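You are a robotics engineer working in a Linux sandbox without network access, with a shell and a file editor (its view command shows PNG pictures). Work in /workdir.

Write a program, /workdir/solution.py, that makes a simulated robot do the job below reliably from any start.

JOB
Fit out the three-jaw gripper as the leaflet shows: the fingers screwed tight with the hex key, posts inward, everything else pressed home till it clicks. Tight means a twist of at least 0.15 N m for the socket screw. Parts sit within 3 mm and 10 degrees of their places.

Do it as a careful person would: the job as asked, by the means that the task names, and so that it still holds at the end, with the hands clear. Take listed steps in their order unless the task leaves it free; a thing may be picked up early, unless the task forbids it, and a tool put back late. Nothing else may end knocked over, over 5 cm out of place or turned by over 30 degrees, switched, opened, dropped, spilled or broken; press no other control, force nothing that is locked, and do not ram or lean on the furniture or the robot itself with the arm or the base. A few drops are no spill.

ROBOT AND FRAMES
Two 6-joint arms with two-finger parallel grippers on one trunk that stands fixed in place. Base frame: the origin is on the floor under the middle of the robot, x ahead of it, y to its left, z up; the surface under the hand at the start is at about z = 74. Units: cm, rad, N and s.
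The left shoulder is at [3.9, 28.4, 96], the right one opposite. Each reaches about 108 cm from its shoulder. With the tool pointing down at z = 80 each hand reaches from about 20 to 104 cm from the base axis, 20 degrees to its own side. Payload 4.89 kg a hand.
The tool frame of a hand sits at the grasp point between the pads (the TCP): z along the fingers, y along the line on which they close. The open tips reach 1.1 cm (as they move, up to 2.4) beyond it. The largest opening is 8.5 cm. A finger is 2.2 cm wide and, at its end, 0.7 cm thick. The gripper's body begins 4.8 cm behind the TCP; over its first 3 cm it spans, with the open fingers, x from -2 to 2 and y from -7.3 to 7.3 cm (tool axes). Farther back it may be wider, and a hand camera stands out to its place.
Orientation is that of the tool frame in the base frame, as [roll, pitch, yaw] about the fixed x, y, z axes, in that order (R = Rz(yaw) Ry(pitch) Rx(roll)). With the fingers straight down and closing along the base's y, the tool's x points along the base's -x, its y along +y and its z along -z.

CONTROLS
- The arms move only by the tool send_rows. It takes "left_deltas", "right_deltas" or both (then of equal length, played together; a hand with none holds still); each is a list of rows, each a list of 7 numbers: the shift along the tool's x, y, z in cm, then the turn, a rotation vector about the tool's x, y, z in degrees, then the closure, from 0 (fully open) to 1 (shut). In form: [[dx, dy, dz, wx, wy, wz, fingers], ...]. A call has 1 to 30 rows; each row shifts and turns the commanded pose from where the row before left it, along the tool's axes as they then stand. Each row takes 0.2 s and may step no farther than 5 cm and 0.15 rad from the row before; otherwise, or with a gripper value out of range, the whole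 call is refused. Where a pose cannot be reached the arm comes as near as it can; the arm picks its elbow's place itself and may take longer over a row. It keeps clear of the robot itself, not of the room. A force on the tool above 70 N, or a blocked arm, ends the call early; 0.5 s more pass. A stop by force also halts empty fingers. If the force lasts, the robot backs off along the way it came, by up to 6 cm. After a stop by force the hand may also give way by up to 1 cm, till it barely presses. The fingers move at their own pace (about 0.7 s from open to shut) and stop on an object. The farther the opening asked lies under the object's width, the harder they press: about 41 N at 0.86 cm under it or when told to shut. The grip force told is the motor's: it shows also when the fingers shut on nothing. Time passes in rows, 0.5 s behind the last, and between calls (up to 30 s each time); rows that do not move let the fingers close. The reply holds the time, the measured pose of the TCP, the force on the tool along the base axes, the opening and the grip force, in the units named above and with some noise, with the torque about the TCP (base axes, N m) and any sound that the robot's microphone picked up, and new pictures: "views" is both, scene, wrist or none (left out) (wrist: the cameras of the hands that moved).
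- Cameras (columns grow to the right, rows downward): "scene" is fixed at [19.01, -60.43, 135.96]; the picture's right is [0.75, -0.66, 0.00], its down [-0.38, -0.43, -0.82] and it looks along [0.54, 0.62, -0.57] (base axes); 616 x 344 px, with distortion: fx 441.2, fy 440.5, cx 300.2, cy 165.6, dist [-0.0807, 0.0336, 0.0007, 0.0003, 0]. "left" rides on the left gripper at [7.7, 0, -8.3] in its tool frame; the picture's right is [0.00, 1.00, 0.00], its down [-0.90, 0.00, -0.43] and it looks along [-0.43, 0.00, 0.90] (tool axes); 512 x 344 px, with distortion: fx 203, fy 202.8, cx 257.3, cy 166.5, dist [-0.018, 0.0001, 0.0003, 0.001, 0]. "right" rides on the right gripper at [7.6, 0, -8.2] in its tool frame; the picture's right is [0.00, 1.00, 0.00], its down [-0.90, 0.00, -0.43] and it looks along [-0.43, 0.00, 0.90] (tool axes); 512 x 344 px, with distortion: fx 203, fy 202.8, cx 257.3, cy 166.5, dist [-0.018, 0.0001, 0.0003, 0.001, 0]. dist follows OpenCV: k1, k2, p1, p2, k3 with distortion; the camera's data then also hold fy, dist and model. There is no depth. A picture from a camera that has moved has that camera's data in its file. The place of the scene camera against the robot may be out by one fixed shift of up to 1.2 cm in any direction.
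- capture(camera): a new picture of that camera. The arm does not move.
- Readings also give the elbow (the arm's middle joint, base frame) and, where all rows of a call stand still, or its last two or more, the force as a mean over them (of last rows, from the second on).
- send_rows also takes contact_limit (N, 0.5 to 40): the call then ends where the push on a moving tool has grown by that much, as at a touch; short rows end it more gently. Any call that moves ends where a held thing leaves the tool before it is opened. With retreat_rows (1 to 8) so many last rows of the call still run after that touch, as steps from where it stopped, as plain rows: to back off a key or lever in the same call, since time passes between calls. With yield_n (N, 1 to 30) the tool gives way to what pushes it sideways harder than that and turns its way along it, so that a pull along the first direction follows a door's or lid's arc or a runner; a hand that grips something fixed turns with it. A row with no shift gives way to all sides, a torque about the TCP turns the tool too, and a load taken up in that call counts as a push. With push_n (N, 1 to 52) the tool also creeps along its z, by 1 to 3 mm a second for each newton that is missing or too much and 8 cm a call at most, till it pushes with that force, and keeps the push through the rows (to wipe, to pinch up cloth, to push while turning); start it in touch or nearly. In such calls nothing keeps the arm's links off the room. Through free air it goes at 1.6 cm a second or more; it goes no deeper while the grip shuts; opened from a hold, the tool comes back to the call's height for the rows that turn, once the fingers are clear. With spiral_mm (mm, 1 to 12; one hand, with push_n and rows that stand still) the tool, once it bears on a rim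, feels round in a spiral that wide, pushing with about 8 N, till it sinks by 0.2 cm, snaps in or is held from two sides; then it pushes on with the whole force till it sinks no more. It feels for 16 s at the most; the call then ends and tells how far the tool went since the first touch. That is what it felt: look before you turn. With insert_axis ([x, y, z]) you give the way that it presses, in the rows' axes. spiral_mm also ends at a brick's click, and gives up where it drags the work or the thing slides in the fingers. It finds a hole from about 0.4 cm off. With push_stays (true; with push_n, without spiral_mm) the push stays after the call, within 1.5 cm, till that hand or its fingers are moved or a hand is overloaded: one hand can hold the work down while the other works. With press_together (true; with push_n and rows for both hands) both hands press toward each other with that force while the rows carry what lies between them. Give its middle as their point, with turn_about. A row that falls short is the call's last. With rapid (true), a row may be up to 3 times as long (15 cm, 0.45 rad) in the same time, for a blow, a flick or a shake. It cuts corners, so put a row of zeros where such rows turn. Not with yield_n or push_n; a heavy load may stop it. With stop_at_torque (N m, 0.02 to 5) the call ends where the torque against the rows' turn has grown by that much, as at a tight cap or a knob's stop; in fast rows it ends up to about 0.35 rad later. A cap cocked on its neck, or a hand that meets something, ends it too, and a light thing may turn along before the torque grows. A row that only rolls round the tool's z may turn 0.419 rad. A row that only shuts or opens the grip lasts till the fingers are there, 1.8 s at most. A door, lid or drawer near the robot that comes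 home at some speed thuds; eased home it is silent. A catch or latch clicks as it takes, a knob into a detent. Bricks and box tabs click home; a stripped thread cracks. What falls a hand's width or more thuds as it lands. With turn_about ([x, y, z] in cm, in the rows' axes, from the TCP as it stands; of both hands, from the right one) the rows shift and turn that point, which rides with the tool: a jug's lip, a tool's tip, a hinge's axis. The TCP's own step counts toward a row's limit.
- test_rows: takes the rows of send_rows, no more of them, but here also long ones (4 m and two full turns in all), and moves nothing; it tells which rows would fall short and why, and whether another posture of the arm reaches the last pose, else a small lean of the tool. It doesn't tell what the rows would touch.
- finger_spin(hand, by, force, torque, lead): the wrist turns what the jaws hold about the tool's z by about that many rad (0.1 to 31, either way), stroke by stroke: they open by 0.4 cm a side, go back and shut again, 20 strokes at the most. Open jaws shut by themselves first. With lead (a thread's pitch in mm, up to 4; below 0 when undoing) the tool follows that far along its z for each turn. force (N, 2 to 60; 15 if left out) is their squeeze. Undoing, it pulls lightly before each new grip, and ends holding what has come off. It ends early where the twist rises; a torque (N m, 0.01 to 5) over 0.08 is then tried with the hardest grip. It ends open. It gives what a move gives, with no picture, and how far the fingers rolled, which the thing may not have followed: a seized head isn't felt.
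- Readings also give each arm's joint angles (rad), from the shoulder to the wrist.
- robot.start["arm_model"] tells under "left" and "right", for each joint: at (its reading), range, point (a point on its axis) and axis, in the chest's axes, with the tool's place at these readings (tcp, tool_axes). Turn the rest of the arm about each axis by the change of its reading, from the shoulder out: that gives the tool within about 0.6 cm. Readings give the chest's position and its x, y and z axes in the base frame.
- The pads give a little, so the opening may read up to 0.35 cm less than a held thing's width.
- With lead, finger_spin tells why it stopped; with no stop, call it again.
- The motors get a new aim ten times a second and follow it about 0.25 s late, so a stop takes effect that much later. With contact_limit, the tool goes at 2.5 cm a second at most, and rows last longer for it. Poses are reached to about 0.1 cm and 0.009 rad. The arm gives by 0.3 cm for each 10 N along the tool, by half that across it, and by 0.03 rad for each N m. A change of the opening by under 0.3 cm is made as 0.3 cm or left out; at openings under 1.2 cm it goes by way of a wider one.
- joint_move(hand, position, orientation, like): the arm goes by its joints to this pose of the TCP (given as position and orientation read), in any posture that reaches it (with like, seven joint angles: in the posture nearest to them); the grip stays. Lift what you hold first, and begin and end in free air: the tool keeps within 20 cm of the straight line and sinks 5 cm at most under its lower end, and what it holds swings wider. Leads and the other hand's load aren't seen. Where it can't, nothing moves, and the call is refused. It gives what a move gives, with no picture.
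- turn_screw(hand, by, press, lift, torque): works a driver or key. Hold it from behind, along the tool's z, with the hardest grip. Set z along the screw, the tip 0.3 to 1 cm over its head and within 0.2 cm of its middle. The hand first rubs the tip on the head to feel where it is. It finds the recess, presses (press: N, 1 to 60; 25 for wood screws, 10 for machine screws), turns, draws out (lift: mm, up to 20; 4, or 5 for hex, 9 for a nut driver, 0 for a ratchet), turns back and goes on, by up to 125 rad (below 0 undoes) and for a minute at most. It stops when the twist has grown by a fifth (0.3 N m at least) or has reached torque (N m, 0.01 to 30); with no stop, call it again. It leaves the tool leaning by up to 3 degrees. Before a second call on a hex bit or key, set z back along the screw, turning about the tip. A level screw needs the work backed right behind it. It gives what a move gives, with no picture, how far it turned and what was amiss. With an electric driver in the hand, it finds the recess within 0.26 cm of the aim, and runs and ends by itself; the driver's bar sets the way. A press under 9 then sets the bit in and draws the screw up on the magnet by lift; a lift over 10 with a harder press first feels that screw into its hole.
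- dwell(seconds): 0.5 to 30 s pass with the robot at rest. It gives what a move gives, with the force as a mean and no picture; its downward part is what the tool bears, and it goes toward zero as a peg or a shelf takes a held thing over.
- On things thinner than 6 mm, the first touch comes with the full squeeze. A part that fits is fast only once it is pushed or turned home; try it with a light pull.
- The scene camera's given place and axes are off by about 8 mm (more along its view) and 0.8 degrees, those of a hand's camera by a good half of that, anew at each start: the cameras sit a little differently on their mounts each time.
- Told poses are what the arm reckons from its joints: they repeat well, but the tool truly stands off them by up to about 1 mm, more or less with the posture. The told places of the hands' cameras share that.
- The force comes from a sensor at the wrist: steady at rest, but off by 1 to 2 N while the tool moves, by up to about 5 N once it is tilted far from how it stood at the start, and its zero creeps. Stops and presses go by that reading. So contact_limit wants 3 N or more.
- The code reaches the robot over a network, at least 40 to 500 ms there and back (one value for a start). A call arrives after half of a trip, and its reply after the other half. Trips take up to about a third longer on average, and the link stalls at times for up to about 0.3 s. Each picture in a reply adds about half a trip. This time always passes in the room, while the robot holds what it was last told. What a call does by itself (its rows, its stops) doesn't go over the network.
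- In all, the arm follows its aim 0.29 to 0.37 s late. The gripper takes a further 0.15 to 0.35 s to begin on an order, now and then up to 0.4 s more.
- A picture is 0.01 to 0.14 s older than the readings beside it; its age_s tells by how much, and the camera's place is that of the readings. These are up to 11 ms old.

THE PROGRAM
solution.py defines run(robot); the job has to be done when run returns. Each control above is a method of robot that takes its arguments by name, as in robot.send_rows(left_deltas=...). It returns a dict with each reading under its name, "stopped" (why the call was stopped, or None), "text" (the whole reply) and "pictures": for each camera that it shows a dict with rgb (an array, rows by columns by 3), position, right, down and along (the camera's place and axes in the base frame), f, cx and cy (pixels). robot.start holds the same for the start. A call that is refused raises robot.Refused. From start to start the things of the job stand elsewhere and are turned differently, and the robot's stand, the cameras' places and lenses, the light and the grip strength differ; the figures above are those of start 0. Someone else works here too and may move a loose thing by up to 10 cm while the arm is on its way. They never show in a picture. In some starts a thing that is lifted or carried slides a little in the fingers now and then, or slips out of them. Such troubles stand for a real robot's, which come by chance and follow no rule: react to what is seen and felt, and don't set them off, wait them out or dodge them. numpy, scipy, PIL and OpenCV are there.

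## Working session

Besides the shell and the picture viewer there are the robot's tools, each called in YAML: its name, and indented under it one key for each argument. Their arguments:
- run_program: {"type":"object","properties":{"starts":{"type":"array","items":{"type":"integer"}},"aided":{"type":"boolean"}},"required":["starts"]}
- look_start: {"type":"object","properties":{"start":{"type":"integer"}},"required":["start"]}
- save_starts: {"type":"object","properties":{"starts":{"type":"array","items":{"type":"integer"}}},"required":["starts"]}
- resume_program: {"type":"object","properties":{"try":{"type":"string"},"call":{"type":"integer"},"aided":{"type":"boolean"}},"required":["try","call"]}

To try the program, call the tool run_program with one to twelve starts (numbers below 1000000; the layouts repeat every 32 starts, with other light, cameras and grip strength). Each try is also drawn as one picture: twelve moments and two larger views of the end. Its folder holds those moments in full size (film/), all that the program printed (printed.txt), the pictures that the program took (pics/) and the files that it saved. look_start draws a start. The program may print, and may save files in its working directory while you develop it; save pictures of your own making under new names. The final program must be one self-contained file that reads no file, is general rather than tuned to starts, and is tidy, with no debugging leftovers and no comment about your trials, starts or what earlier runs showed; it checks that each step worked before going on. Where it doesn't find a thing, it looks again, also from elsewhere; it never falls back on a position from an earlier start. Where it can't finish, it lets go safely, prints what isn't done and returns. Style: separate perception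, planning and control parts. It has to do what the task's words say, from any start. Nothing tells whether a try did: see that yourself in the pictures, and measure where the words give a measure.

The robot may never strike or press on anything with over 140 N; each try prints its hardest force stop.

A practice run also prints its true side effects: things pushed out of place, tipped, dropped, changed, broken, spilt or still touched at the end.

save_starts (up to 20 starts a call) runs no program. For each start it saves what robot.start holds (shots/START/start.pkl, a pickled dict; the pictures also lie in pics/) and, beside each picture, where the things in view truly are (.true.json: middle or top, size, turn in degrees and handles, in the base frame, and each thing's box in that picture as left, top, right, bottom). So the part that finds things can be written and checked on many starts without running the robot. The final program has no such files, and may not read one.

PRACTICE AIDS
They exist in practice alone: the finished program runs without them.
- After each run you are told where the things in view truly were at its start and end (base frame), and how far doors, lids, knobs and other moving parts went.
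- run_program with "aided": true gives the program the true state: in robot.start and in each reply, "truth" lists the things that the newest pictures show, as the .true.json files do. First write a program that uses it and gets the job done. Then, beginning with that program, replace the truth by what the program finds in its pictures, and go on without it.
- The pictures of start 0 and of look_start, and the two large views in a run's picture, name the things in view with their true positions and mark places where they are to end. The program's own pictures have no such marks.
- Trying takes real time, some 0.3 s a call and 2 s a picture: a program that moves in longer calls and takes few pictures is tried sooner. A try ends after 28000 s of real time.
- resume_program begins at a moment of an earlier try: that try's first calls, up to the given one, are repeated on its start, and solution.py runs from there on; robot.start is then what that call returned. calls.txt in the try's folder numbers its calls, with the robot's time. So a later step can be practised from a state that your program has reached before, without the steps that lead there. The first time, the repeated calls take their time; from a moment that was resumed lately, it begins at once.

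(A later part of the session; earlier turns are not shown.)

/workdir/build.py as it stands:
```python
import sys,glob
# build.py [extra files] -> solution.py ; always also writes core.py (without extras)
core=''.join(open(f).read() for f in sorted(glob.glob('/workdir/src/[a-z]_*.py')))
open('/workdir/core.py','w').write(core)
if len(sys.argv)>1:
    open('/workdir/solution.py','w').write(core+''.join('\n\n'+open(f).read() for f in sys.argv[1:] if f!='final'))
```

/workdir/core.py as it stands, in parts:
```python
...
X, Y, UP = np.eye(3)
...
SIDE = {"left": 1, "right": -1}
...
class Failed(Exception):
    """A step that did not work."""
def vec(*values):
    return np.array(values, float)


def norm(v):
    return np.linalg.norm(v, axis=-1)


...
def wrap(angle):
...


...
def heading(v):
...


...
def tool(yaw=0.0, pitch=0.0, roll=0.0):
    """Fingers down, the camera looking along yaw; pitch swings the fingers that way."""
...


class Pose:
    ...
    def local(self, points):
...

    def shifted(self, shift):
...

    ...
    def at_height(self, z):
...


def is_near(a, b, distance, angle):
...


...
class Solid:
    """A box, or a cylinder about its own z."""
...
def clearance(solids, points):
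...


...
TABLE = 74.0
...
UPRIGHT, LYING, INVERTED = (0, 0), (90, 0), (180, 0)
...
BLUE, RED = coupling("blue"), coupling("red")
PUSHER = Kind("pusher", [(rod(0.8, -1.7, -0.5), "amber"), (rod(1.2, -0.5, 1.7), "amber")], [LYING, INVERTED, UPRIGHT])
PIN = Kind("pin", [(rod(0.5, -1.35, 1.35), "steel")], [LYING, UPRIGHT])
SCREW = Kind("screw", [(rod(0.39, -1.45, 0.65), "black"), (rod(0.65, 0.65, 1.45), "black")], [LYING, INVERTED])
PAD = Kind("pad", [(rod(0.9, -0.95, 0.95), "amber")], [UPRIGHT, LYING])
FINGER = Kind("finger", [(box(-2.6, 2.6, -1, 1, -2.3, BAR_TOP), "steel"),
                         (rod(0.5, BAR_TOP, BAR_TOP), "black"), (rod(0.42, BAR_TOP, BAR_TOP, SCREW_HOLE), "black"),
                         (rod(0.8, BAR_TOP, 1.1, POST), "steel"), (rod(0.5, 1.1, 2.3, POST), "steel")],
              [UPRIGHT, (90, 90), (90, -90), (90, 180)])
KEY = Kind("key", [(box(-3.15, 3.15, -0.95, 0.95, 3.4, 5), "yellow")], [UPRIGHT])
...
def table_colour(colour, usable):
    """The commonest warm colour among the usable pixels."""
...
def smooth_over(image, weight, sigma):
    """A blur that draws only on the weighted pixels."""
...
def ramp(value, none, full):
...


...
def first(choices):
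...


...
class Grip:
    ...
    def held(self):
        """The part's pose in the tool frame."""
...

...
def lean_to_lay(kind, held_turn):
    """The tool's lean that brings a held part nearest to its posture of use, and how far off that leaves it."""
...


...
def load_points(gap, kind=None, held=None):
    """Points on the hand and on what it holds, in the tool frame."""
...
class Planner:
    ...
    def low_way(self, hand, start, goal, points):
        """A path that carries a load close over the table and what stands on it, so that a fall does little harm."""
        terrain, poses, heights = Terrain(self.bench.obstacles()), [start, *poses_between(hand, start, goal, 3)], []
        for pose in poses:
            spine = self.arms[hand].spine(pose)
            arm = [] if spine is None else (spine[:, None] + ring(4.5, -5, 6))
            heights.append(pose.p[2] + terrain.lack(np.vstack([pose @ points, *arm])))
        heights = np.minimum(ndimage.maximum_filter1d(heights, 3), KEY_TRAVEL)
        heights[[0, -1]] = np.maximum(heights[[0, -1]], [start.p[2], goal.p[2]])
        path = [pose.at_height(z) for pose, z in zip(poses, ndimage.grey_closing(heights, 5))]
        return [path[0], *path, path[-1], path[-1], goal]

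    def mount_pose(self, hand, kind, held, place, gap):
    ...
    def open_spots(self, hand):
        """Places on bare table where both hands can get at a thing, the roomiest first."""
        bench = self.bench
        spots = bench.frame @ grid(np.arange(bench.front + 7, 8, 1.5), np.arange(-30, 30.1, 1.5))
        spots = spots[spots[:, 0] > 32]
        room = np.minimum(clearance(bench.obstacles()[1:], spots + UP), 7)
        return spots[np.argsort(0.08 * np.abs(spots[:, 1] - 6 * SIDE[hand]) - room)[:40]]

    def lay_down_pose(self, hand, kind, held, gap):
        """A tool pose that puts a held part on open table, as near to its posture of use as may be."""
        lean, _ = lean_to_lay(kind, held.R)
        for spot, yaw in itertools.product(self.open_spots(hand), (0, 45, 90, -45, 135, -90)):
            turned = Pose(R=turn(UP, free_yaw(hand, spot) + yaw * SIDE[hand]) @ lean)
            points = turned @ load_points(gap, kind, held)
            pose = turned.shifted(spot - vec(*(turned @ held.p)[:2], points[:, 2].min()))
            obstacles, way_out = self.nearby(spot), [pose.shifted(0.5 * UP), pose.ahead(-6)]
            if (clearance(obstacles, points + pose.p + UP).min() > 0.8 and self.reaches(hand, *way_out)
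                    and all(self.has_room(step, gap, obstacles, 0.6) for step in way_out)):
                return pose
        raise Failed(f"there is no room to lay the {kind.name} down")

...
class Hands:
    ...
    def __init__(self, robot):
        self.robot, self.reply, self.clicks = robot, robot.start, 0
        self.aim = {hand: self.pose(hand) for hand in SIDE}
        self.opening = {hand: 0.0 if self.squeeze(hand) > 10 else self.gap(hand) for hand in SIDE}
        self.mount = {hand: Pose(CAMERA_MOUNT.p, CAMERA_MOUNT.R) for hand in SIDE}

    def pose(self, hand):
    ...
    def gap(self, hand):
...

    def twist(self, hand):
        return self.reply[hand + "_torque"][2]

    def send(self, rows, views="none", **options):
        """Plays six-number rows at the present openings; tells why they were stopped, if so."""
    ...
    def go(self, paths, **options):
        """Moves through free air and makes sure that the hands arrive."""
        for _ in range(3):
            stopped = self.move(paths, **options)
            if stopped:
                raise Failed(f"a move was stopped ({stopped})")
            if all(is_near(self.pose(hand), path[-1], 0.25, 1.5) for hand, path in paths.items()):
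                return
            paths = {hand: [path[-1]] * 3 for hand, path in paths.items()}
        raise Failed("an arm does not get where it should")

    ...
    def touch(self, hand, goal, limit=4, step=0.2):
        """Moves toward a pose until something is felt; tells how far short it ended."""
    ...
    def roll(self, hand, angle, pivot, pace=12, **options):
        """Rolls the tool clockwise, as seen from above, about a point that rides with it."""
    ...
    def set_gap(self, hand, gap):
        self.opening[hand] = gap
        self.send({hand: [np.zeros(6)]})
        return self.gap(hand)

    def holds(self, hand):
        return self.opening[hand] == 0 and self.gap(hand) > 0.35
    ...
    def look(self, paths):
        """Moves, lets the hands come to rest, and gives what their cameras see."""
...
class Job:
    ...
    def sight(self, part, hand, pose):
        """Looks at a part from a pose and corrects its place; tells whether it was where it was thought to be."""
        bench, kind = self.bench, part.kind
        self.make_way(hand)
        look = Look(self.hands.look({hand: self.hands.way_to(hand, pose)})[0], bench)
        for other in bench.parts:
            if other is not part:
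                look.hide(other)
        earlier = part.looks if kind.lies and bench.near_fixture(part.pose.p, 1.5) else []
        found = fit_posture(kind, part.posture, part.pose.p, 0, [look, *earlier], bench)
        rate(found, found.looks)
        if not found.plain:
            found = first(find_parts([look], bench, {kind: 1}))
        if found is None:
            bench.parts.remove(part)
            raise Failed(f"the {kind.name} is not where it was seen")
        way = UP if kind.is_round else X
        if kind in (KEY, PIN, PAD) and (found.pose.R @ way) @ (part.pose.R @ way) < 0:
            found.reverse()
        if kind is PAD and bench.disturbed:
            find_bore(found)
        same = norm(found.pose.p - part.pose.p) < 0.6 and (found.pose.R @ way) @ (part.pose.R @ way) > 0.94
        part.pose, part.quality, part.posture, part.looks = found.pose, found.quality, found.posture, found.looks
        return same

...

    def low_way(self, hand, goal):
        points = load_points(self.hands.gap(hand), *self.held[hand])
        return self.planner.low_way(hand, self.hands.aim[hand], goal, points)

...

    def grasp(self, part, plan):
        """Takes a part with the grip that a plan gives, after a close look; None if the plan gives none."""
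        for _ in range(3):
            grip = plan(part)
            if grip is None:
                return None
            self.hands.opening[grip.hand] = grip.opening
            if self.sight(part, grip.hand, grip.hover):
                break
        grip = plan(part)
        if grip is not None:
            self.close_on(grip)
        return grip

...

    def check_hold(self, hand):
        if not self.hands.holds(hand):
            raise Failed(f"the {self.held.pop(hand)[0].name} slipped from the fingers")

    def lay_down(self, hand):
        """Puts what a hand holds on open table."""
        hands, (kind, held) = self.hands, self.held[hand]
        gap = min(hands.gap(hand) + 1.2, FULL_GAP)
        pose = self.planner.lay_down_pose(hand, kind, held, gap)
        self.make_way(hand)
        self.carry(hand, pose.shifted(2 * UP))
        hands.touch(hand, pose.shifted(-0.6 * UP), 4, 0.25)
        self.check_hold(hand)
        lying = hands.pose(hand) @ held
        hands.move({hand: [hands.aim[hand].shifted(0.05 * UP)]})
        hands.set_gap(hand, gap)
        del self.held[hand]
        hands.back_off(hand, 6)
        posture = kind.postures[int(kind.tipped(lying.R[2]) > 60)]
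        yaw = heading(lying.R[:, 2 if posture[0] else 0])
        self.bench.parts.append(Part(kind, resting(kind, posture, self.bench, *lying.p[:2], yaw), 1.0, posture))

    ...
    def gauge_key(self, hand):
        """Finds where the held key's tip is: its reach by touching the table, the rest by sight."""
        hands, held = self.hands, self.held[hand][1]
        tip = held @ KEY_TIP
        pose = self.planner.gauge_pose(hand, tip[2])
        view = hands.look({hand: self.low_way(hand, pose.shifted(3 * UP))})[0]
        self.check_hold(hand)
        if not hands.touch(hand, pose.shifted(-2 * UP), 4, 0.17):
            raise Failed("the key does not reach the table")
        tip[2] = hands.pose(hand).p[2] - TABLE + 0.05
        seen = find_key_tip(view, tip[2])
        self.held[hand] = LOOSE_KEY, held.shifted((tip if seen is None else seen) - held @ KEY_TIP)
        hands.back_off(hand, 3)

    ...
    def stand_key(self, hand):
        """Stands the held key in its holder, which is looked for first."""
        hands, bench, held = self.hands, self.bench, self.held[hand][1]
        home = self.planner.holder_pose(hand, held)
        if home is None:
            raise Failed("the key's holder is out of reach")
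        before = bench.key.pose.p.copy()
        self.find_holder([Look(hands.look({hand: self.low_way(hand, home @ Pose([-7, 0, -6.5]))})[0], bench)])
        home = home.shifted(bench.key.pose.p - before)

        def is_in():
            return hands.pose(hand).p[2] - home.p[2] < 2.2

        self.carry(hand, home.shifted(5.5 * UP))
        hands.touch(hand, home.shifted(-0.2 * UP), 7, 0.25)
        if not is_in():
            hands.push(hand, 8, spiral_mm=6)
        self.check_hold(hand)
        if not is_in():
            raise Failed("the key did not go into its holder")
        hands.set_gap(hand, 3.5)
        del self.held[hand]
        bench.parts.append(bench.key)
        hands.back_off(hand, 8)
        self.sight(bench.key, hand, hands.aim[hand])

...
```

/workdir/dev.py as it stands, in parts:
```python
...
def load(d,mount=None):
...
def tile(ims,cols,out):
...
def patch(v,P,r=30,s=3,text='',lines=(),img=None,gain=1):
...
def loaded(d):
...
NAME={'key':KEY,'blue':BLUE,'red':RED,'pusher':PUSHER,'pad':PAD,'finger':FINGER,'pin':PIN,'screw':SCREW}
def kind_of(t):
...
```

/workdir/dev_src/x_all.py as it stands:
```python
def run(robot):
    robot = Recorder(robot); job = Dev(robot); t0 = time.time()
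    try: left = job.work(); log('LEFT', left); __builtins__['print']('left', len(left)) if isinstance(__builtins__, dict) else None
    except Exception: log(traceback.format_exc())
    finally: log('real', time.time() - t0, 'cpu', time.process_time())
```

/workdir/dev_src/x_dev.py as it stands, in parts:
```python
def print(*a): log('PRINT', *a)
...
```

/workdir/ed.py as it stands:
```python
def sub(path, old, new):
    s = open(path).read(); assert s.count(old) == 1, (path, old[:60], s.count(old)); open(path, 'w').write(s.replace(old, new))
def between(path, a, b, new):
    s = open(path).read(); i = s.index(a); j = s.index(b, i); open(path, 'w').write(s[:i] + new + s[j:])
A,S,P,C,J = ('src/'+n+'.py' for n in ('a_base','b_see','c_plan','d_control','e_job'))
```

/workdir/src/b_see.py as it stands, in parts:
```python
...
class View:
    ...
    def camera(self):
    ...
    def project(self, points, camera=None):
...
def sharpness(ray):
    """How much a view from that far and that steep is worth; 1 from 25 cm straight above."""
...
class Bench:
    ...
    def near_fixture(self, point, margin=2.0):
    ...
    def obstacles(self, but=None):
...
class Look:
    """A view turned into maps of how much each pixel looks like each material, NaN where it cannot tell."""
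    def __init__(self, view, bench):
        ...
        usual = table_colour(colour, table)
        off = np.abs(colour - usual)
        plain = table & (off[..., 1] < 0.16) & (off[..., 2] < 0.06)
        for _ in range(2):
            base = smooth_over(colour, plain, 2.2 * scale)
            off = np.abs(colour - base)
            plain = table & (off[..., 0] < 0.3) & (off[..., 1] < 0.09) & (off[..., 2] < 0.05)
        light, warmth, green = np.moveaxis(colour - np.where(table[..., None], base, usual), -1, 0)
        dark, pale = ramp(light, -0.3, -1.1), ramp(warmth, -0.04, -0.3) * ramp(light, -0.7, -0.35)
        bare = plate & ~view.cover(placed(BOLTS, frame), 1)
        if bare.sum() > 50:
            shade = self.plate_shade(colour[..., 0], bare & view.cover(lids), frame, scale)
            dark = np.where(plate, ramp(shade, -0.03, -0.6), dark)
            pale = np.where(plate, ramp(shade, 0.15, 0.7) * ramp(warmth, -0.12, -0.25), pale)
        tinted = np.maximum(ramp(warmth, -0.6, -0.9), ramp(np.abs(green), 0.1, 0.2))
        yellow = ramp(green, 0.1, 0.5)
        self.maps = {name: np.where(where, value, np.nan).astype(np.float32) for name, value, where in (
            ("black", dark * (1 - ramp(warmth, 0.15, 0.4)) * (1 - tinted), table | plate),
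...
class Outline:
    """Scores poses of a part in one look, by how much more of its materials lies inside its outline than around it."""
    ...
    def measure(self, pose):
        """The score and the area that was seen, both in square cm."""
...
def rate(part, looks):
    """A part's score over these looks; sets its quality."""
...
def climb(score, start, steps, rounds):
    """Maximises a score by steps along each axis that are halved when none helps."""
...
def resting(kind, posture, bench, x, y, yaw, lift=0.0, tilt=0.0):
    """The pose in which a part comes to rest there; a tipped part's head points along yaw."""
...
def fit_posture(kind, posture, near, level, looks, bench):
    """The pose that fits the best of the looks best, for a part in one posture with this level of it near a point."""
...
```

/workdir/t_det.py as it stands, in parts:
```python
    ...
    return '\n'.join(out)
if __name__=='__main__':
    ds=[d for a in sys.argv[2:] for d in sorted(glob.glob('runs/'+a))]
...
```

```bash
cd /workdir && n=$(grep -n "===== screw" runs/026_start35/log.txt | sed -n 3p | cut -d: -f1); sed -n "$n,\$p" runs/026_start35/log.txt | grep -v "^#\|>>" | cut -c1-170 | head -42; grep -n -B3 -A1 "passed its limit" runs/026_start35/log.txt | cut -c1-200;  echo; n=$(grep -n "PRINT" runs/026_start21/log.txt | head -1 | cut -d: -f1); sed -n "$((n-8)),\$p" runs/026_start21/log.txt | sed 's/; the commanded.*//; s/Tz[-0-9.]* //' | cut -c1-200 | head -14;  sed -n "$((n)),\$p" runs/026_start21/log.txt | grep -v "^#\|>>" | head -12
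```

```text
===== screw
TRUE sight same=False q=0.33 (90, 0) head=138 screw [-13.9  13.7   0.6] err [0.25 0.15 0.07] yaw 78.0 tilt 81
TRUE sight same=True q=0.31 (90, 0) head=-145 screw [-20.7  18.5   0.6] err [0.02 0.03 0.07] yaw 94.0 tilt 81
GRIP left screw (90, 0) ready True held [1.09 0.   1.92] w 0.78 2.38
HELD screw (array([0.12, 0.02, 0.03]), 44)
TRUE pressed proud=-0.03 screw [-3.   5.3  8.7] err [ 0.05  0.   -0.  ] yaw -152.0 tilt 0
===== screw
TRUE sight same=True q=0.33 (90, 0) head=138 screw [-13.9  13.7   0.6] err [0.25 0.12 0.07] yaw 78.0 tilt 81
GRIP left screw (90, 0) ready False held [0.   0.   1.98] w 1.3 2.83
LAY screw off 1
TRUE sight same=True q=0.33 (90, 0) head=143 screw [-18.    1.4   0.6] err [0.28 0.16 0.07] yaw -158.0 tilt 81
GRIP left screw (90, 0) ready True held [1.09 0.   1.92] w 0.78 2.38
PRINT Trouble: the fingers did not close on the screw
===== recover
STOCK True key57 pad62 pad60 pad57 scr37
===== screw
TRUE sight same=False q=0.35 (90, 0) head=146 screw [-18.    1.5   0.6] err [0.23 0.14 0.07] yaw -155.0 tilt 81
TRUE sight same=True q=0.34 (90, 0) head=146 screw [-18.    1.5   0.6] err [0.2  0.11 0.07] yaw -155.0 tilt 81
GRIP left screw (90, 0) ready False held [0.   0.   1.98] w 1.3 2.83
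LAY screw off 1
TRUE sight same=True q=0.35 (90, 0) head=149 screw [-17.9   1.7   0.6] err [0.21 0.17 0.07] yaw -153.0 tilt 81
GRIP left screw (90, 0) ready False held [0.   0.   1.98] w 1.3 2.83
LAY screw off 1
TRUE sight same=True q=0.34 (90, 0) head=148 screw [-17.9   1.6   0.6] err [0.29 0.15 0.07] yaw -153.0 tilt 81
GRIP left screw (90, 0) ready False held [0.   0.   1.98] w 1.3 2.83
LAY screw off 1
TRUE sight same=True q=0.34 (90, 0) head=148 screw [-17.9   1.7   0.6] err [0.22 0.15 0.07] yaw -152.0 tilt 81
GRIP left screw (90, 0) ready False held [0.   0.   1.98] w 1.3 2.83
LAY screw off 1
TRUE sight same=True q=0.34 (90, 0) head=149 screw [-17.9   1.6   0.6] err [0.24 0.14 0.07] yaw -152.0 tilt 81
GRIP left screw (90, 0) ready False held [0.   0.   1.98] w 1.3 2.83
LAY screw off 1
TRUE sight same=True q=0.32 (90, 0) head=153 screw [-17.8   1.9   0.6] err [0.24 0.15 0.07] yaw 93.0 tilt 81
GRIP left screw (90, 0) ready False held [0.   0.   1.98] w 1.3 2.83
LAY screw off 1
PRINT Trouble: no good grip on a screw was found
===== recover
STOCK True key57 pad62 pad61 pad56 scr37
===== screw
TRUE sight same=False q=0.33 (90, 0) head=149 screw [-18.    1.7   0.6] err [0.22 0.12 0.07] yaw 87.0 tilt 81
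TRUE sight same=True q=0.33 (90, 0) head=148 screw [-18.    1.7   0.6] err [0.22 0.12 0.07] yaw 87.0 tilt 81
GRIP left screw (90, 0) ready False held [0.   0.   1.98] w 1.3 2.83
319-#230  t=571.8 {'contact_limit': 4} | r[14] [55.37, -1.86, 84.95] lean[0.0, -0.2] yaw29.8 F[0.4, 1.5, -0.6] Tz0.01 g1.0/37.6 
320-      >> stopped in row 10 (right hand): the force on the tool changed by as much as was asked; the commanded pose now lies on the row's line, as far along as the tool got
321-#231  t=579.4 {'push_n': 14, 'spiral_mm': 4} | r[4] [55.41, -1.84, 83.83] lean[0.0, 0.0] yaw29.8 F[-0.9, -0.3, -0.2] Tz0.0 g1.0/37.5 
322:      >> the right tool went since the first touch: [0.02, 0.02, 0.0] / stopped in row 4 (right hand): the force on the tool passed its limit at 70 N (the readings are from after the stop); the co
323-#232  t=580.9 {} | r[1] [55.41, -1.83, 83.84] lean[0.0, 0.0] yaw29.9 F[-0.3, 0.2, -0.2] Tz0.01 g2.26/0.0 

#129  t=369.1 {} | r[1] [39.06, -12.96, 80.85] lean[45.1, -0.3] yaw-0.3 F[-0.7, 0.2, 0.4] g1.0/35.8 
#130  t=370.5 {} | l[1] [38.98, -8.87, 79.53] lean[-45.1, 0.1] yaw90.0 F[0.2, 0.8, 1.8] g2.56/0.1 
#131  t=375.8 {} | l[22] [49.97, 34.97, 102.02] lean[-0.0, -0.0] yaw0.0 F[-0.3, 0.1, -0.3] g2.56/0.1 
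#132 capture t=None {'camera': 'right'} PIC27 
      >> taken
HELD pin (array([ 0.07,  0.  , -0.14]), 45)
#133  t=378.5 {} | r[15] [49.06, -4.63, 87.31] lean[20.0, 0.1] yaw16.6 F[-0.2, 0.1, -0.4] g0.0/25.5 
      >> stopped in row 9 (right hand): the held thing left the tool
PRINT Trouble: a move was stopped (stopped in row 9 (right hand): the held thing left the tool
===== recover
#134  t=379.8 {} | r[2] [49.02, -5.69, 90.08] lean[20.1, 0.0] yaw16.7 F[-0.4, 0.5, 0.0] g0.0/25.3 
#135  t=382.9 {'views': 'wrist'} | l[11] [38.42, 35.99, 95.02] lean[0.4, 9.8] yaw0.1 F[0.3, 0.2, -0.5] g8.52/0.2 | r[11] [38.57, -31.94, 95.02] lean[0.1, 10.1] yaw0.1 F[-0.1, -0.2, -0.5] Tz-0.05 g8.52
#136  t=385.7 {'views': 'wrist'} | l[9] [57.47, 35.99, 95.02] lean[0.2, 0.2] yaw0.1 F[-0.6, -0.3, -0.6] g8.52/0.1 | r[9] [57.5, -31.86, 95.0] lean[0.0, 0.1] yaw0.1 F[-0.1, -0.7, -0.8] Tz-0.02 g8.52/0.
#137  t=388.6 {'views': 'wrist'} | l[9] [57.46, 16.02, 94.96] lean[0.2, 0.1] yaw0.1 F[0.3, 0.7, -0.7] g8.52/0.0 | r[9] [57.56, -11.95, 94.99] lean[0.0, 0.1] yaw0.1 F[-0.4, 0.3, -0.7] Tz-0.02 g8.52/0.1
PRINT Trouble: a move was stopped (stopped in row 9 (right hand): the held thing left the tool; the commanded pose is now the measured one)
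===== recover
STOCK True key53 pad58 pad57 pad53 fin48 fin46 fin42 pin50 pin44 pin31(0, 0) scr38 scr35 scr33
===== pin
TRUE sight same=True q=0.39 (90, 0) head=126 pin [ 7.3 11.8  0.5] err [ 0.02  0.09 -0.  ] yaw -55.0 tilt 90
GRIP left pin (90, 0) ready True held [1.05 0.   2.02] w 1.0 2.0
HELD pin (array([-0.09, -0.01,  0.11]), 135)
TRUE pressed proud=-0.06 pin [ 4.5 -0.   7.3] err [-0.01  0.06 -0.  ] yaw 118.0 tilt 180
LAY pin off 30
TRUE sight same=True q=0.42 (90, 0) head=-130 pin [-13.4 -28.3   0.5] err [ 0.03  0.16 -0.  ] yaw 140.0 tilt 90
GRIP right pin (90, 0) ready True held [1.05 0.   2.02] w 1.0 2.6
HELD pin (array([-0.06, -0.04, -0.2 ]), 46)
```

```bash
cd /workdir && export OMP_NUM_THREADS=1 OPENBLAS_NUM_THREADS=1 && n=$(grep -n "PRINT" runs/026_start21/log.txt | sed -n 2p | cut -d: -f1);  sed -n "$((n-3)),\$p" runs/026_start21/log.txt | grep -v "^#\|>>" | head -9; cat > t_s.py <<'EOF'
from t_det import *
# t_s.py run kind x y z tagfilter nfrom : show best views near a local point
d='runs/'+sys.argv[1]; kind=NAME[sys.argv[2]]; loc=vec(*map(float,sys.argv[3:6])); tag=sys.argv[6]; n0=int(sys.argv[7]); n1=int(sys.argv[8])
V,B=loaded(d); c=B.frame@loc; ims=[]; mat={PIN:'steel',FINGER:'steel',SCREW:'black',PAD:'amber',PUSHER:'amber',BLUE:'blue',RED:'red',KEY:'yellow'}[kind]
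vs=[v for v in V if v.tag.startswith(tag) and n0<=v.n<=n1 and (np.abs(v.project(c)-[256,172])<[240,160]).all()]
vs=sorted(vs,key=lambda v:-sharpness(v.camera.p-c))[:8]
for v in vs:
    l=Look(v,B); r=int(3.5*v.focal[0]/norm(v.camera.p-c)); s=110/r; m=l.maps[mat]
    f=fit_posture(kind,kind.postures[0],c,0,[l],B); rate(f,[l]); print(v.n,v.tag,B.frame.local(f.pose.p).round(2),round(heading(f.axis)),round(f.quality,2))
    ims.append(patch(v,c,r,s,f'{v.n}',lines=[(f.solids,(255,0,0))],gain=1.5))
    ims.append(patch(v,c,r,s,img=np.dstack([np.nan_to_num(m),np.nan_to_num(m),np.isnan(m)*.5])*255))
tile(ims,8,sys.argv[9] if len(sys.argv)>9 else 'v/a.png')
EOF
python3 t_s.py 026_start35 screw -18 1.5 0.6 s 380 460; python3 t_s.py 026_start21 pin -8.1 -6.2 2.1 s 135 260 v/b.png
```

```text
TRUE pressed proud=-0.08 pin [-2.3  3.9  7.3] err [-0.07  0.04 -0.  ] yaw 53.0 tilt 1
===== pin
PRINT Trouble: the pin is not where it was seen
===== recover
STOCK True key57 pad59 pad57 pad53 fin49 fin46 fin42 pin32(0, 0) scr39 scr34 scr33
===== pin
PRINT Trouble: the pin is not where it was seen
===== recover
STOCK True key54 pad59 pad58 pad54 fin50 fin46 fin42 pin30(0, 0) scr39 scr34 scr33
422 sight screw [-18.     1.4    0.57] 145 0.33
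451 sight screw [-17.87   1.7    0.57] 149 0.35
440 sight screw [-17.97   1.5    0.57] 145 0.34
439 sight screw [-18.     1.53   0.57] 146 0.34
386 sight screw [-14.8    4.7    0.57] 108 -0.18
433 search [-17.96   1.53   0.57] 138 0.33
411 sight screw [-14.6   -1.7    0.57] 68 0.0
385 sight screw [-15.6   -0.5    0.57] 76 0.0
141 search [-7.67 -6.17  1.3 ] 56 -0.02
208 sight pin [-7.23 -5.93  1.3 ] -9 0.02
140 search [-8.89 -6.19  1.3 ] -123 0.1
137 search [-7.96 -5.91  1.3 ] 146 -0.04
142 search [-8.5 -5.8  1.3] 20 0.0
138 search [-8.13 -6.23  1.3 ] 25 0.12
143 search [-7.7 -6.2  1.3] 40 0.0
137 search [-8.1 -6.2  1.3] -40 -0.07
```

View /workdir/v/a.png

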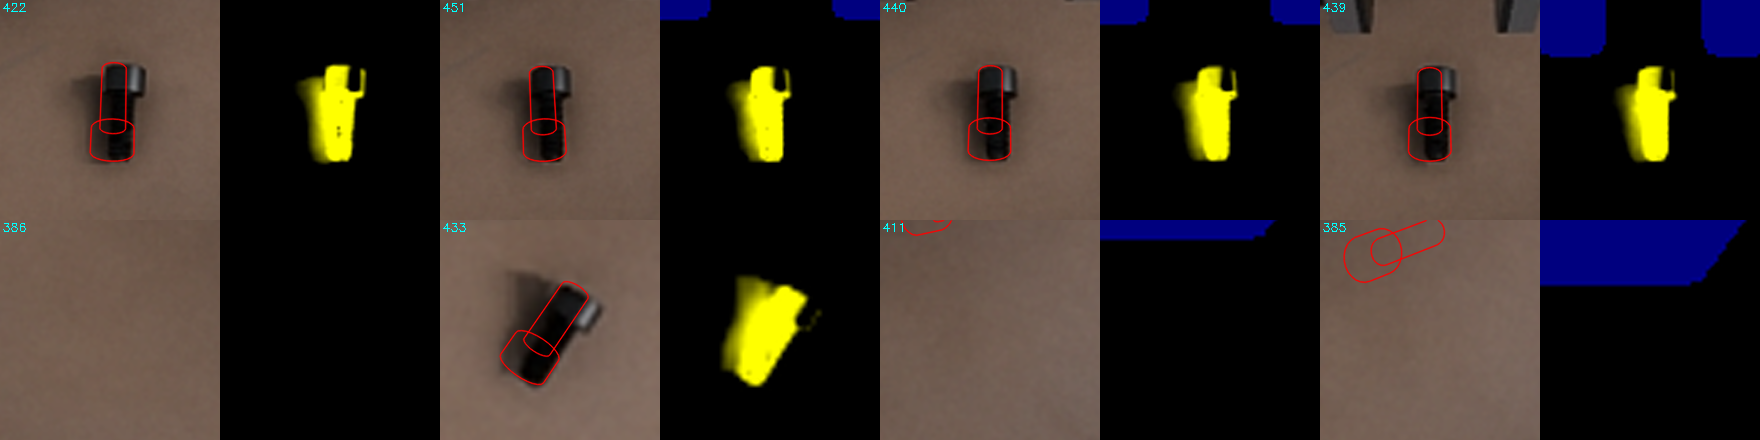

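View /workdir/v/b.png

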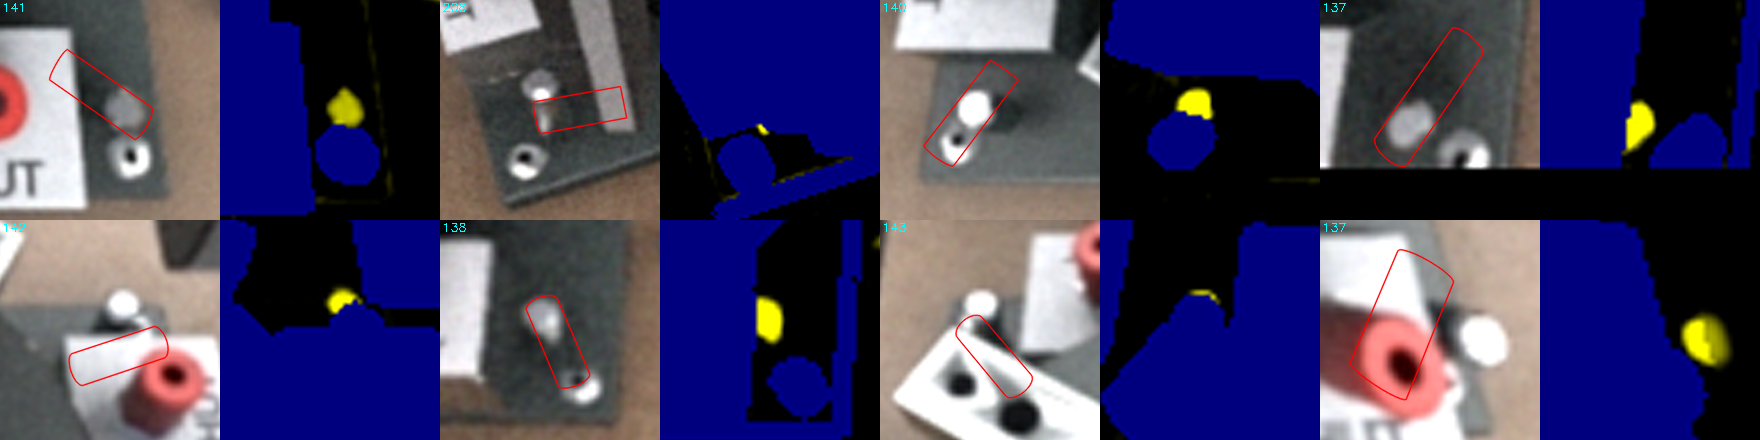

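```bash
cd /workdir && export OMP_NUM_THREADS=1 OPENBLAS_NUM_THREADS=1 && python3 - <<'EOF'
from ed import *
# control
sub(C, '''        self.mount = {hand''', '''        self.gripped = {hand: self.gap(hand) for hand in SIDE}      # the gap at which the fingers last came to rest
        self.mount = {hand''')
sub(C, '''    def twist(self, hand):''', '''    def force(self, hand):
        return norm(vec(*self.reply[hand + "_wrist_force"]))

    def twist(self, hand):''')
sub(C, '''                return
            paths = {hand: [path[-1]] * 3''', '''                return
            if any(self.force(hand) > 12 for hand in paths):
                raise Failed("a hand has met something")
            paths = {hand: [path[-1]] * 3''')
sub(C, '''        self.send({hand: [np.zeros(6)]})
        return self.gap(hand)
''', '''        self.send({hand: [np.zeros(6)]})
        self.gripped[hand] = self.gap(hand)
        return self.gap(hand)
''')
# planning
sub(P, '''        """A path that carries a load close over the table and what stands on it, so that a fall does little harm."""''',
       '''        """A path to above the goal, close over the table and what stands on it, so that a fall does little harm."""''')
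sub(P, "        return [path[0], *path, path[-1], path[-1], goal]\n", "        return [path[0], *path]\n")
sub(P, '''        room = np.minimum(clearance(bench.obstacles()[1:], spots + UP), 7)
''', '''        unlucky = [Solid(pose.at_height(TABLE), [0.1] * 3) for pose in self.failed]
        room = np.minimum(clearance(bench.obstacles()[1:] + unlucky, spots + UP), 7)
''')
# job
between(J, '    def low_way(self, hand, goal):', '    def grasp(', '''    def carry_over(self, hand, goal):
        points = load_points(self.hands.gap(hand), *self.held[hand])
        self.hands.go({hand: self.planner.low_way(hand, self.hands.aim[hand], goal, points)})
        self.check_hold(hand)

    def carry(self, hand, goal):
        """Carries a load to a pose in free air; the last of the way down goes by feel, in case it hangs low."""
        self.carry_over(hand, goal)
        if not is_near(self.hands.aim[hand], goal, 0.25, 2) and self.hands.touch(hand, goal, 6, 0.5) > 0.3:
            raise Failed(f"the {self.held[hand][0].name} met something on its way down")
        self.check_hold(hand)

    def look_from(self, hand, pose):
        """What a loaded hand sees from a pose."""
        self.carry(hand, pose)
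        return self.hands.look({hand: [pose]})[0]

''')
between(J, '    def check_hold(self, hand):', '    def lay_down(', '''    def check_hold(self, hand):
        """Makes sure that a hand still has its part, and by the same place."""
        hands, (kind, held) = self.hands, self.held[hand]
        if not hands.holds(hand):
            del self.held[hand]
            raise Failed(f"the {kind.name} slipped from the fingers")
        if abs(hands.gap(hand) - hands.gripped[hand]) > 0.3:
            hands.gripped[hand] = hands.gap(hand)
            self.held[hand] = kind, held.shifted(-2 * kind.half_length * hands.aim[hand].R[2])
            raise Failed(f"the {kind.name} slid down in the fingers")

''')
sub(J, '''        self.carry(hand, pose.shifted(2 * UP))
        hands.touch(hand, pose.shifted(-0.6 * UP), 4, 0.25)
        self.check_hold(hand)
''', '''        self.carry_over(hand, pose.shifted(2 * UP))
        hands.touch(hand, pose.at_height(TABLE), 4, 0.3)
        self.check_hold(hand)
''')
sub(J, '''        view = hands.look({hand: self.low_way(hand, pose.shifted(3 * UP))})[0]
        self.check_hold(hand)
''', '''        view = self.look_from(hand, pose.shifted(3 * UP))
''')
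sub(J, "Look(hands.look({hand: self.low_way(hand, home @ Pose([-7, 0, -6.5]))})[0], bench)", "Look(self.look_from(hand, home @ Pose([-7, 0, -6.5])), bench)")
sub(J, '''        if found is None:
            bench.parts.remove(part)
''', '''        if found is None and bench.near_fixture(part.pose.p, 1):
            return True     # the fixture may hide it from here
        if found is None:
            bench.parts.remove(part)
''')
EOF
python3 build.py; cat > t_scr0.py <<'EOF'
from t_det import *
# collect screw sights with a truth nearby
out=[]
for d in sorted(glob.glob('runs/02[3456]_*')):
    if not os.path.exists(d+'/cal.pkl'): continue
    V,B=loaded(d); seen=[]
    for v in V:
        if v.tag!='sight screw' or not v.truth: continue
        aim=v.tool@vec(0,0,10)
        c=[t for t in v.truth if kind_of(t) is SCREW and 70<t['tilt']<100 and t['centre'][2]<75.0]
        if not c: continue
        t=min(c,key=lambda t:norm(vec(*t['centre'])-aim)); p=vec(*t['centre'])
        if norm(p-aim)>3 or any(norm(p-s)<1 for s in seen) or B.near_fixture(p,1): continue
        seen.append(p); v.truth=None; out.append((d[5:],v,B,p))
print(len(out)); pickle.dump(out,open('/tmp/scr.pkl','wb'))
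EOF
python3 t_scr0.py
```

```text
116
```

```bash
cd /workdir && export OMP_NUM_THREADS=1 OPENBLAS_NUM_THREADS=1 && python3 - <<'EOF'
from ed import *
sub(J, "held.shifted(-2 * kind.half_length * hands.aim[hand].R[2])", "held.shifted(-3.5 * hands.aim[hand].R[2])")
sub(J, "pose.shifted(-2 * UP), 4, 0.17)", "pose.shifted(-4 * UP), 4, 0.17)")
EOF
cat > t_scr1.py <<'EOF'
from t_det import *
import core
D=pickle.load(open('/tmp/scr.pkl','rb'))
def chans(v,B):
    colour=v.colour(0.6); l=Look(v,B); table=np.isfinite(l.maps['grey']); scale = v.focal[0] / (v.camera.p[2] - TABLE)
    usual=table_colour(colour,table); off=np.abs(colour-usual); plain = table & (off[..., 1] < 0.16) & (off[..., 2] < 0.06)
    for _ in range(2):
        base = smooth_over(colour, plain, 2.2 * scale); off = np.abs(colour - base)
        plain = table & (off[..., 0] < 0.3) & (off[..., 1] < 0.09) & (off[..., 2] < 0.05)
    return l,colour-base,usual,table
if __name__=='__main__':
    ims=[]
    for name,v,B,p in [x for x in D if '026_start35' in x[0]][-2:]+D[::12]:
        l,ch,usual,_=chans(v,B); r=int(2.5*v.focal[0]/norm(v.camera.p-p)); s=75/r
        g=lambda m:np.dstack([m]*3)*255
        ims+=[patch(v,p,r,s,name[2:],gain=1.5),patch(v,p,r,s,f'{usual[0]:.1f}',img=g(ramp(ch[...,0],0.4,-2))),patch(v,p,r,s,f'{usual[1]:.2f}',img=g(ramp(ch[...,1],0.2,-0.5))),patch(v,p,r,s,img=g(np.nan_to_num(l.maps['black'])))]
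    tile(ims,12,'v/a.png')
EOF
python3 build.py; python3 t_scr1.py
```

```text
(no output)
```

View /workdir/v/a.png

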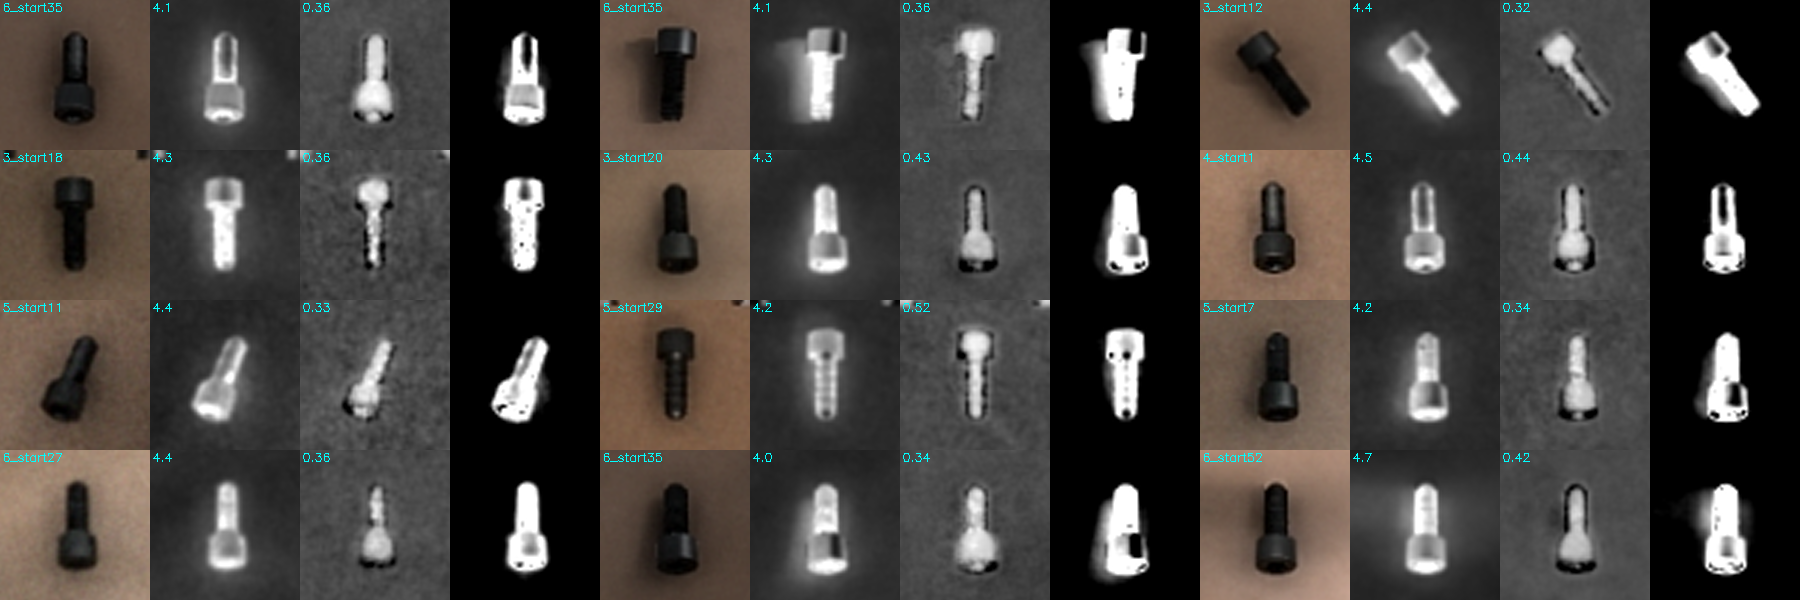

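```bash
cd /workdir && export OMP_NUM_THREADS=1 OPENBLAS_NUM_THREADS=1 && cat > t_scr2.py <<'EOF'
from t_scr1 import *
def variants(ch,old):
    light,warmth,green=np.moveaxis(ch,-1,0)
    tinted = np.maximum(ramp(warmth, -0.6, -0.9), ramp(np.abs(green), 0.1, 0.2)); k=(1 - ramp(warmth, 0.15, 0.4))*(1-tinted)
    neutral=ramp(warmth,-0.06,-0.22)*ramp(light,0.2,-0.2)
    return {'old':old,'A':np.maximum(ramp(light,-0.8,-1.4),neutral)*k,'B':np.maximum(ramp(light,-0.5,-1.3),neutral)*k,'C':np.maximum(ramp(light,-0.6,-1.4),neutral)*(1-tinted)}
def one(x):
    name,v,B,p=x; l,ch,usual,table=chans(v,B); old=l.maps['black'].copy(); R={}
    for k,m in variants(ch,old).items():
        l.maps['black']=np.where(table,m,old).astype('f4')
        f=fit_posture(SCREW,LYING,p,0,[l],B); o=Outline(l,SCREW,LYING,f.pose.p); sc=lambda s:o.measure(resting(SCREW,LYING,B,*s))[0]
        s0=[*f.pose.p[:2],heading(f.axis)]; a=sc(s0); b=climb(sc,[*s0[:2],s0[2]+180],[.2,.2,6],4)[1]; rate(f,[l])
        R[k]=(heading(f.axis),a-b,norm((f.pose.p-p)[:2]),f.quality)
    return name,R
if __name__=='__main__':
    cv2.setNumThreads(1)
    with Pool(2) as P: O=P.map(one,D)
    for k in O[0][1]:
        ref=lambda R:R['A'][0]
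        m=np.array([R[k][1]*(1 if abs(wrap(R[k][0]-ref(R)))<90 else -1) for n,R in O]); e=np.array([R[k][2] for n,R in O]); q=np.array([R[k][3] for n,R in O])
        print(k,'margin',np.sort(m)[:6].round(2),np.median(m).round(2),'err',np.quantile(e,[.5,.9,1]).round(2),'q',np.quantile(q,[0,.1,.5]).round(2))
EOF
python3 t_scr2.py
```

```text
old margin [-0.18 -0.03  0.07  0.1   0.11  0.13] 0.55 err [0.08 0.14 0.34] q [0.15 0.3  0.36]
A margin [0.12 0.15 0.18 0.2  0.2  0.25] 0.4 err [0.08 0.16 0.22] q [0.17 0.31 0.35]
B margin [0.22 0.24 0.24 0.27 0.27 0.29] 0.5 err [0.07 0.14 0.19] q [0.19 0.36 0.39]
C margin [0.21 0.21 0.24 0.24 0.25 0.3 ] 0.47 err [0.07 0.14 0.21] q [0.25 0.34 0.38]
```

```bash
cd /workdir && export OMP_NUM_THREADS=1 OPENBLAS_NUM_THREADS=1 && python3 - <<'EOF'
from ed import *
sub(S, '''        dark, pale = ramp(light, -0.3, -1.1), ramp(warmth, -0.04, -0.3) * ramp(light, -0.7, -0.35)
''', '''        dark = np.maximum(ramp(light, -0.5, -1.3), ramp(warmth, -0.06, -0.22) * ramp(light, 0.2, -0.2))
        pale = ramp(warmth, -0.04, -0.3) * ramp(light, -0.7, -0.35)
''')
sub(P, '''        """A tool pose that puts a held part on open table, as near to its posture of use as may be."""
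        lean, _ = lean_to_lay(kind, held.R)
        for spot, yaw in itertools.product(self.open_spots(hand), (0, 45, 90, -45, 135, -90)):
''', '''        """A tool pose that puts a held part on open table, as near to its posture of use as may be.

        After a grip has failed, another spot and another turn are chosen."""
        lean, _ = lean_to_lay(kind, held.R)
        yaws = np.roll([0, 45, 90, -45, 135, -90], -len(self.failed))
        for spot, yaw in itertools.product(self.open_spots(hand), yaws):
''')
EOF
python3 build.py dev_src/x_rec.py dev_src/x_dev.py dev_src/x_all.py; cp first.txt first_old.txt; nohup sh -c "python3 t_det.py first '026_*' '023_*' '025_*' > first.txt; python3 t_det.py later '026_*' '024_*' > later.txt" >/dev/null 2>&1 &
sleep 560; cat first.txt | cut -c1-150
```

```text
026_start16 #1 10s 16/16 key52 blu41 red52 pad59 pad58 pus56 pad55 fin45 fin43 fin42 pin45 pin43 pin42 scr47 scr38 scr35
026_start21 #1 9s 16/16 key54 blu30 red43 pad59 pad57 pad53 pus53 fin52 fin49 fin49 pin49 pin49 pin38 scr44 scr42 scr39
026_start27 #1 13s 16/16 key53 blu36 red42 pad63 pad63 pad63 pus52 fin59 fin51 fin49 pin46 pin36 pin14 scr40 scr34 scr30
026_start29 #1 11s 16/16 key53 blu41 red46 pad63 pad59 pad59 pus53 fin59 fin58 fin55 pin48 pin48 pin42 scr43 scr39 scr21
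      screw (90, 0) [2.6 7.1 1.4] q0.21 [ 0.28 -0.4   0.07] tilt 83 true 81
026_start33 #1 11s 16/16 key57 blu40 red44 pad63 pad60 pad58 pus57 fin56 fin56 fin45 pin46 pin39 pin38 scr50 scr45 scr37
026_start34 #1 12s 16/16 key57 blu31 red43 pad63 pad62 pad60 pus59 fin58 fin56 fin55 pin42 pin38 pin34 scr43 scr42 scr39
026_start35 #1 11s 16/16 key58 blu33 red51 pad63 pad62 pad55 pus55 fin61 fin61 fin58 pin46 pin41 pin41 scr44 scr44 scr44
026_start36 #1 12s 16/16 key52 blu34 red39 pus60 pad58 pad57 pad54 fin56 fin53 fin46 pin37 pin32 pin30 scr39 scr38 scr37
      pin (90, 0) [7.2 6.5 1.5] q0.30 [0.08 0.08 0.17] tilt 119 true 90
026_start37 #1 11s 16/16 key56 blu39 red42 pad61 pad60 pad60 pus60 fin56 fin56 fin55 pin41 pin36 pin35 scr47 scr38 scr37
026_start52 #1 15s 16/16 key50 blu39 red49 pad62 pad61 pad60 pus50 fin58 fin56 fin50 pin39 pin30 pin10 scr49 scr48 scr45
026_start8 #1 11s 16/16 key49 blu27 red44 pad60 pad60 pad55 pus41 fin52 fin48 fin39 pin39 pin36 pin27 scr42 scr40 scr34
026_start9 #1 10s 16/16 key55 blu34 red43 pad62 pad60 pus58 pad57 fin57 fin53 fin49 pin41 pin35 pin33 scr42 scr42 scr35
023_start0 #1 9s 16/16 key57 blu36 red46 pad62 pad62 pus60 pad57 fin52 fin51 fin49 pin38 pin38 pin32 scr42 scr42 scr33
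023_start12 #1 10s 16/16 key54 blu43 red51 pus62 pad60 pad56 pad54 fin61 fin59 fin55 pin51 pin49 pin41 scr48 scr43 scr23
023_start16 #1 10s 16/16 key51 blu40 red52 pad59 pad58 pus57 pad54 fin45 fin43 fin42 pin42 pin42 pin42 scr46 scr39 scr37
023_start18 #1 9s 16/16 key54 blu31 red49 pad62 pus62 pad57 pad55 fin60 fin56 fin54 pin40 pin37 pin32 scr45 scr39 scr38
023_start19 #1 9s 16/16 key23 blu29 red42 pad63 pad63 pad61 pus57 fin58 fin53 fin52 pin37 pin35 pin33 scr43 scr39 scr36
      key (0, 0) [-11.  -24.5   5.5] q0.23 [-1.49 -0.89  0.  ] tilt 0 true 0
      MISSED tee-handle hex key [ -9.5 -23.6   5.5] tilt 0
023_start2 #1 10s 16/16 key53 blu32 red39 pad61 pad60 pad60 pus56 fin61 fin52 fin52 pin41 pin40 pin31 scr46 scr42 scr42
      blue coupling (90, 0) [ 1.7 32.3  1.1] q0.32 [-0.18 -0.27  0.3 ] tilt 86 true 90
023_start20 #1 11s 16/16 key56 blu43 red48 pad63 pus62 pad62 pad59 fin59 fin58 fin56 pin40 pin36 pin14 scr45 scr43 scr40
023_start4 #1 10s 16/16 key49 blu32 red39 pus61 pad56 pad55 pad54 fin49 fin48 fin33 pin38 pin38 pin35 scr37 scr36 scr35
      pin (90, 0) [7.2 6.3 1.5] q0.38 [ 0.15 -0.01  0.17] tilt 117 true 90
023_start6 #1 10s 16/16 key50 blu35 red53 pad61 pad55 pad53 pus52 fin57 fin55 fin47 pin48 pin40 pin40 scr40 scr30 scr25
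023_start7 #1 10s 16/16 key51 blu30 red40 pad62 pus58 pad58 pad58 fin58 fin57 fin51 pin40 pin30 pin19 scr47 scr43 scr37
023_start8 #1 10s 16/16 key49 blu27 red44 pad60 pad60 pad57 pus41 fin53 fin48 fin39 pin39 pin36 pin25 scr43 scr40 scr35
      pin (90, 0) [ 4.3 -9.1  0.8] q0.25 [ 0.06 -0.07 -0.1 ] tilt 90 true 109
023_start9 #1 9s 16/16 key57 blu35 red43 pad63 pad60 pus57 pad56 fin57 fin53 fin52 pin42 pin34 pin34 scr42 scr40 scr29
025_start0 #1 9s 16/16 key57 blu36 red47 pad62 pad62 pus60 pad57 fin51 fin51 fin49 pin41 pin37 pin31 scr42 scr42 scr33
025_start11 #1 10s 16/16 key52 blu30 red41 pad63 pad63 pad61 pus60 fin56 fin52 fin51 pin44 pin38 pin33 scr47 scr46 scr46
025_start16 #1 10s 16/16 key51 blu40 red52 pad59 pad59 pus56 pad55 fin45 fin43 fin42 pin45 pin43 pin43 scr47 scr39 scr36
025_start21 #1 9s 16/16 key55 blu31 red43 pad59 pad59 pad54 pus53 fin53 fin50 fin50 pin50 pin50 pin38 scr44 scr42 scr39
025_start27 #1 10s 16/16 key56 blu37 red44 pad64 pad63 pad63 pus53 fin60 fin57 fin52 pin47 pin38 pin17 scr38 scr35 scr29
025_start28 #1 10s 16/16 key58 blu35 red42 pus62 pad61 pad61 pad60 fin57 fin54 fin53 pin41 pin40 pin40 scr44 scr41 scr35
025_start29 #1 11s 16/16 key52 blu41 red47 pad62 pad60 pad59 pus53 fin59 fin57 fin55 pin49 pin47 pin41 scr42 scr39 scr22
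      screw (90, 0) [2.6 7.1 1.4] q0.22 [ 0.27 -0.38  0.07] tilt 83 true 81
025_start30 #1 9s 16/16 key51 blu31 red51 pad60 pus57 pad52 pad51 fin55 fin54 fin45 pin53 pin53 pin46 scr43 scr40 scr34
025_start6 #1 10s 16/16 key51 blu35 red53 pad61 pad56 pad55 pus52 fin56 fin56 fin47 pin47 pin42 pin39 scr39 scr30 scr25
      screw (90, 0) [-1.1  7.9  1.3] q0.25 [-1.06 -0.05  0.05] tilt 69 true 81
025_start7 #1 11s 16/16 key52 blu33 red40 pad62 pus61 pad60 pad60 fin57 fin55 fin51 pin42 pin26 pin20 scr50 scr47 scr40
025_start8 #1 9s 16/16 key49 blu27 red44 pad60 pad59 pad57 pus42 fin53 fin47 fin38 pin39 pin35 pin25 scr42 scr40 scr36
      pin (90, 0) [ 4.2 -9.1  0.9] q0.25 [ 0.05 -0.06 -0.  ] tilt 90 true 109
025_start9 #1 10s 16/16 key55 blu33 red42 pad63 pad59 pus59 pad56 fin57 fin51 fin49 pin44 pin33 pin31 scr42 scr41 scr34
```

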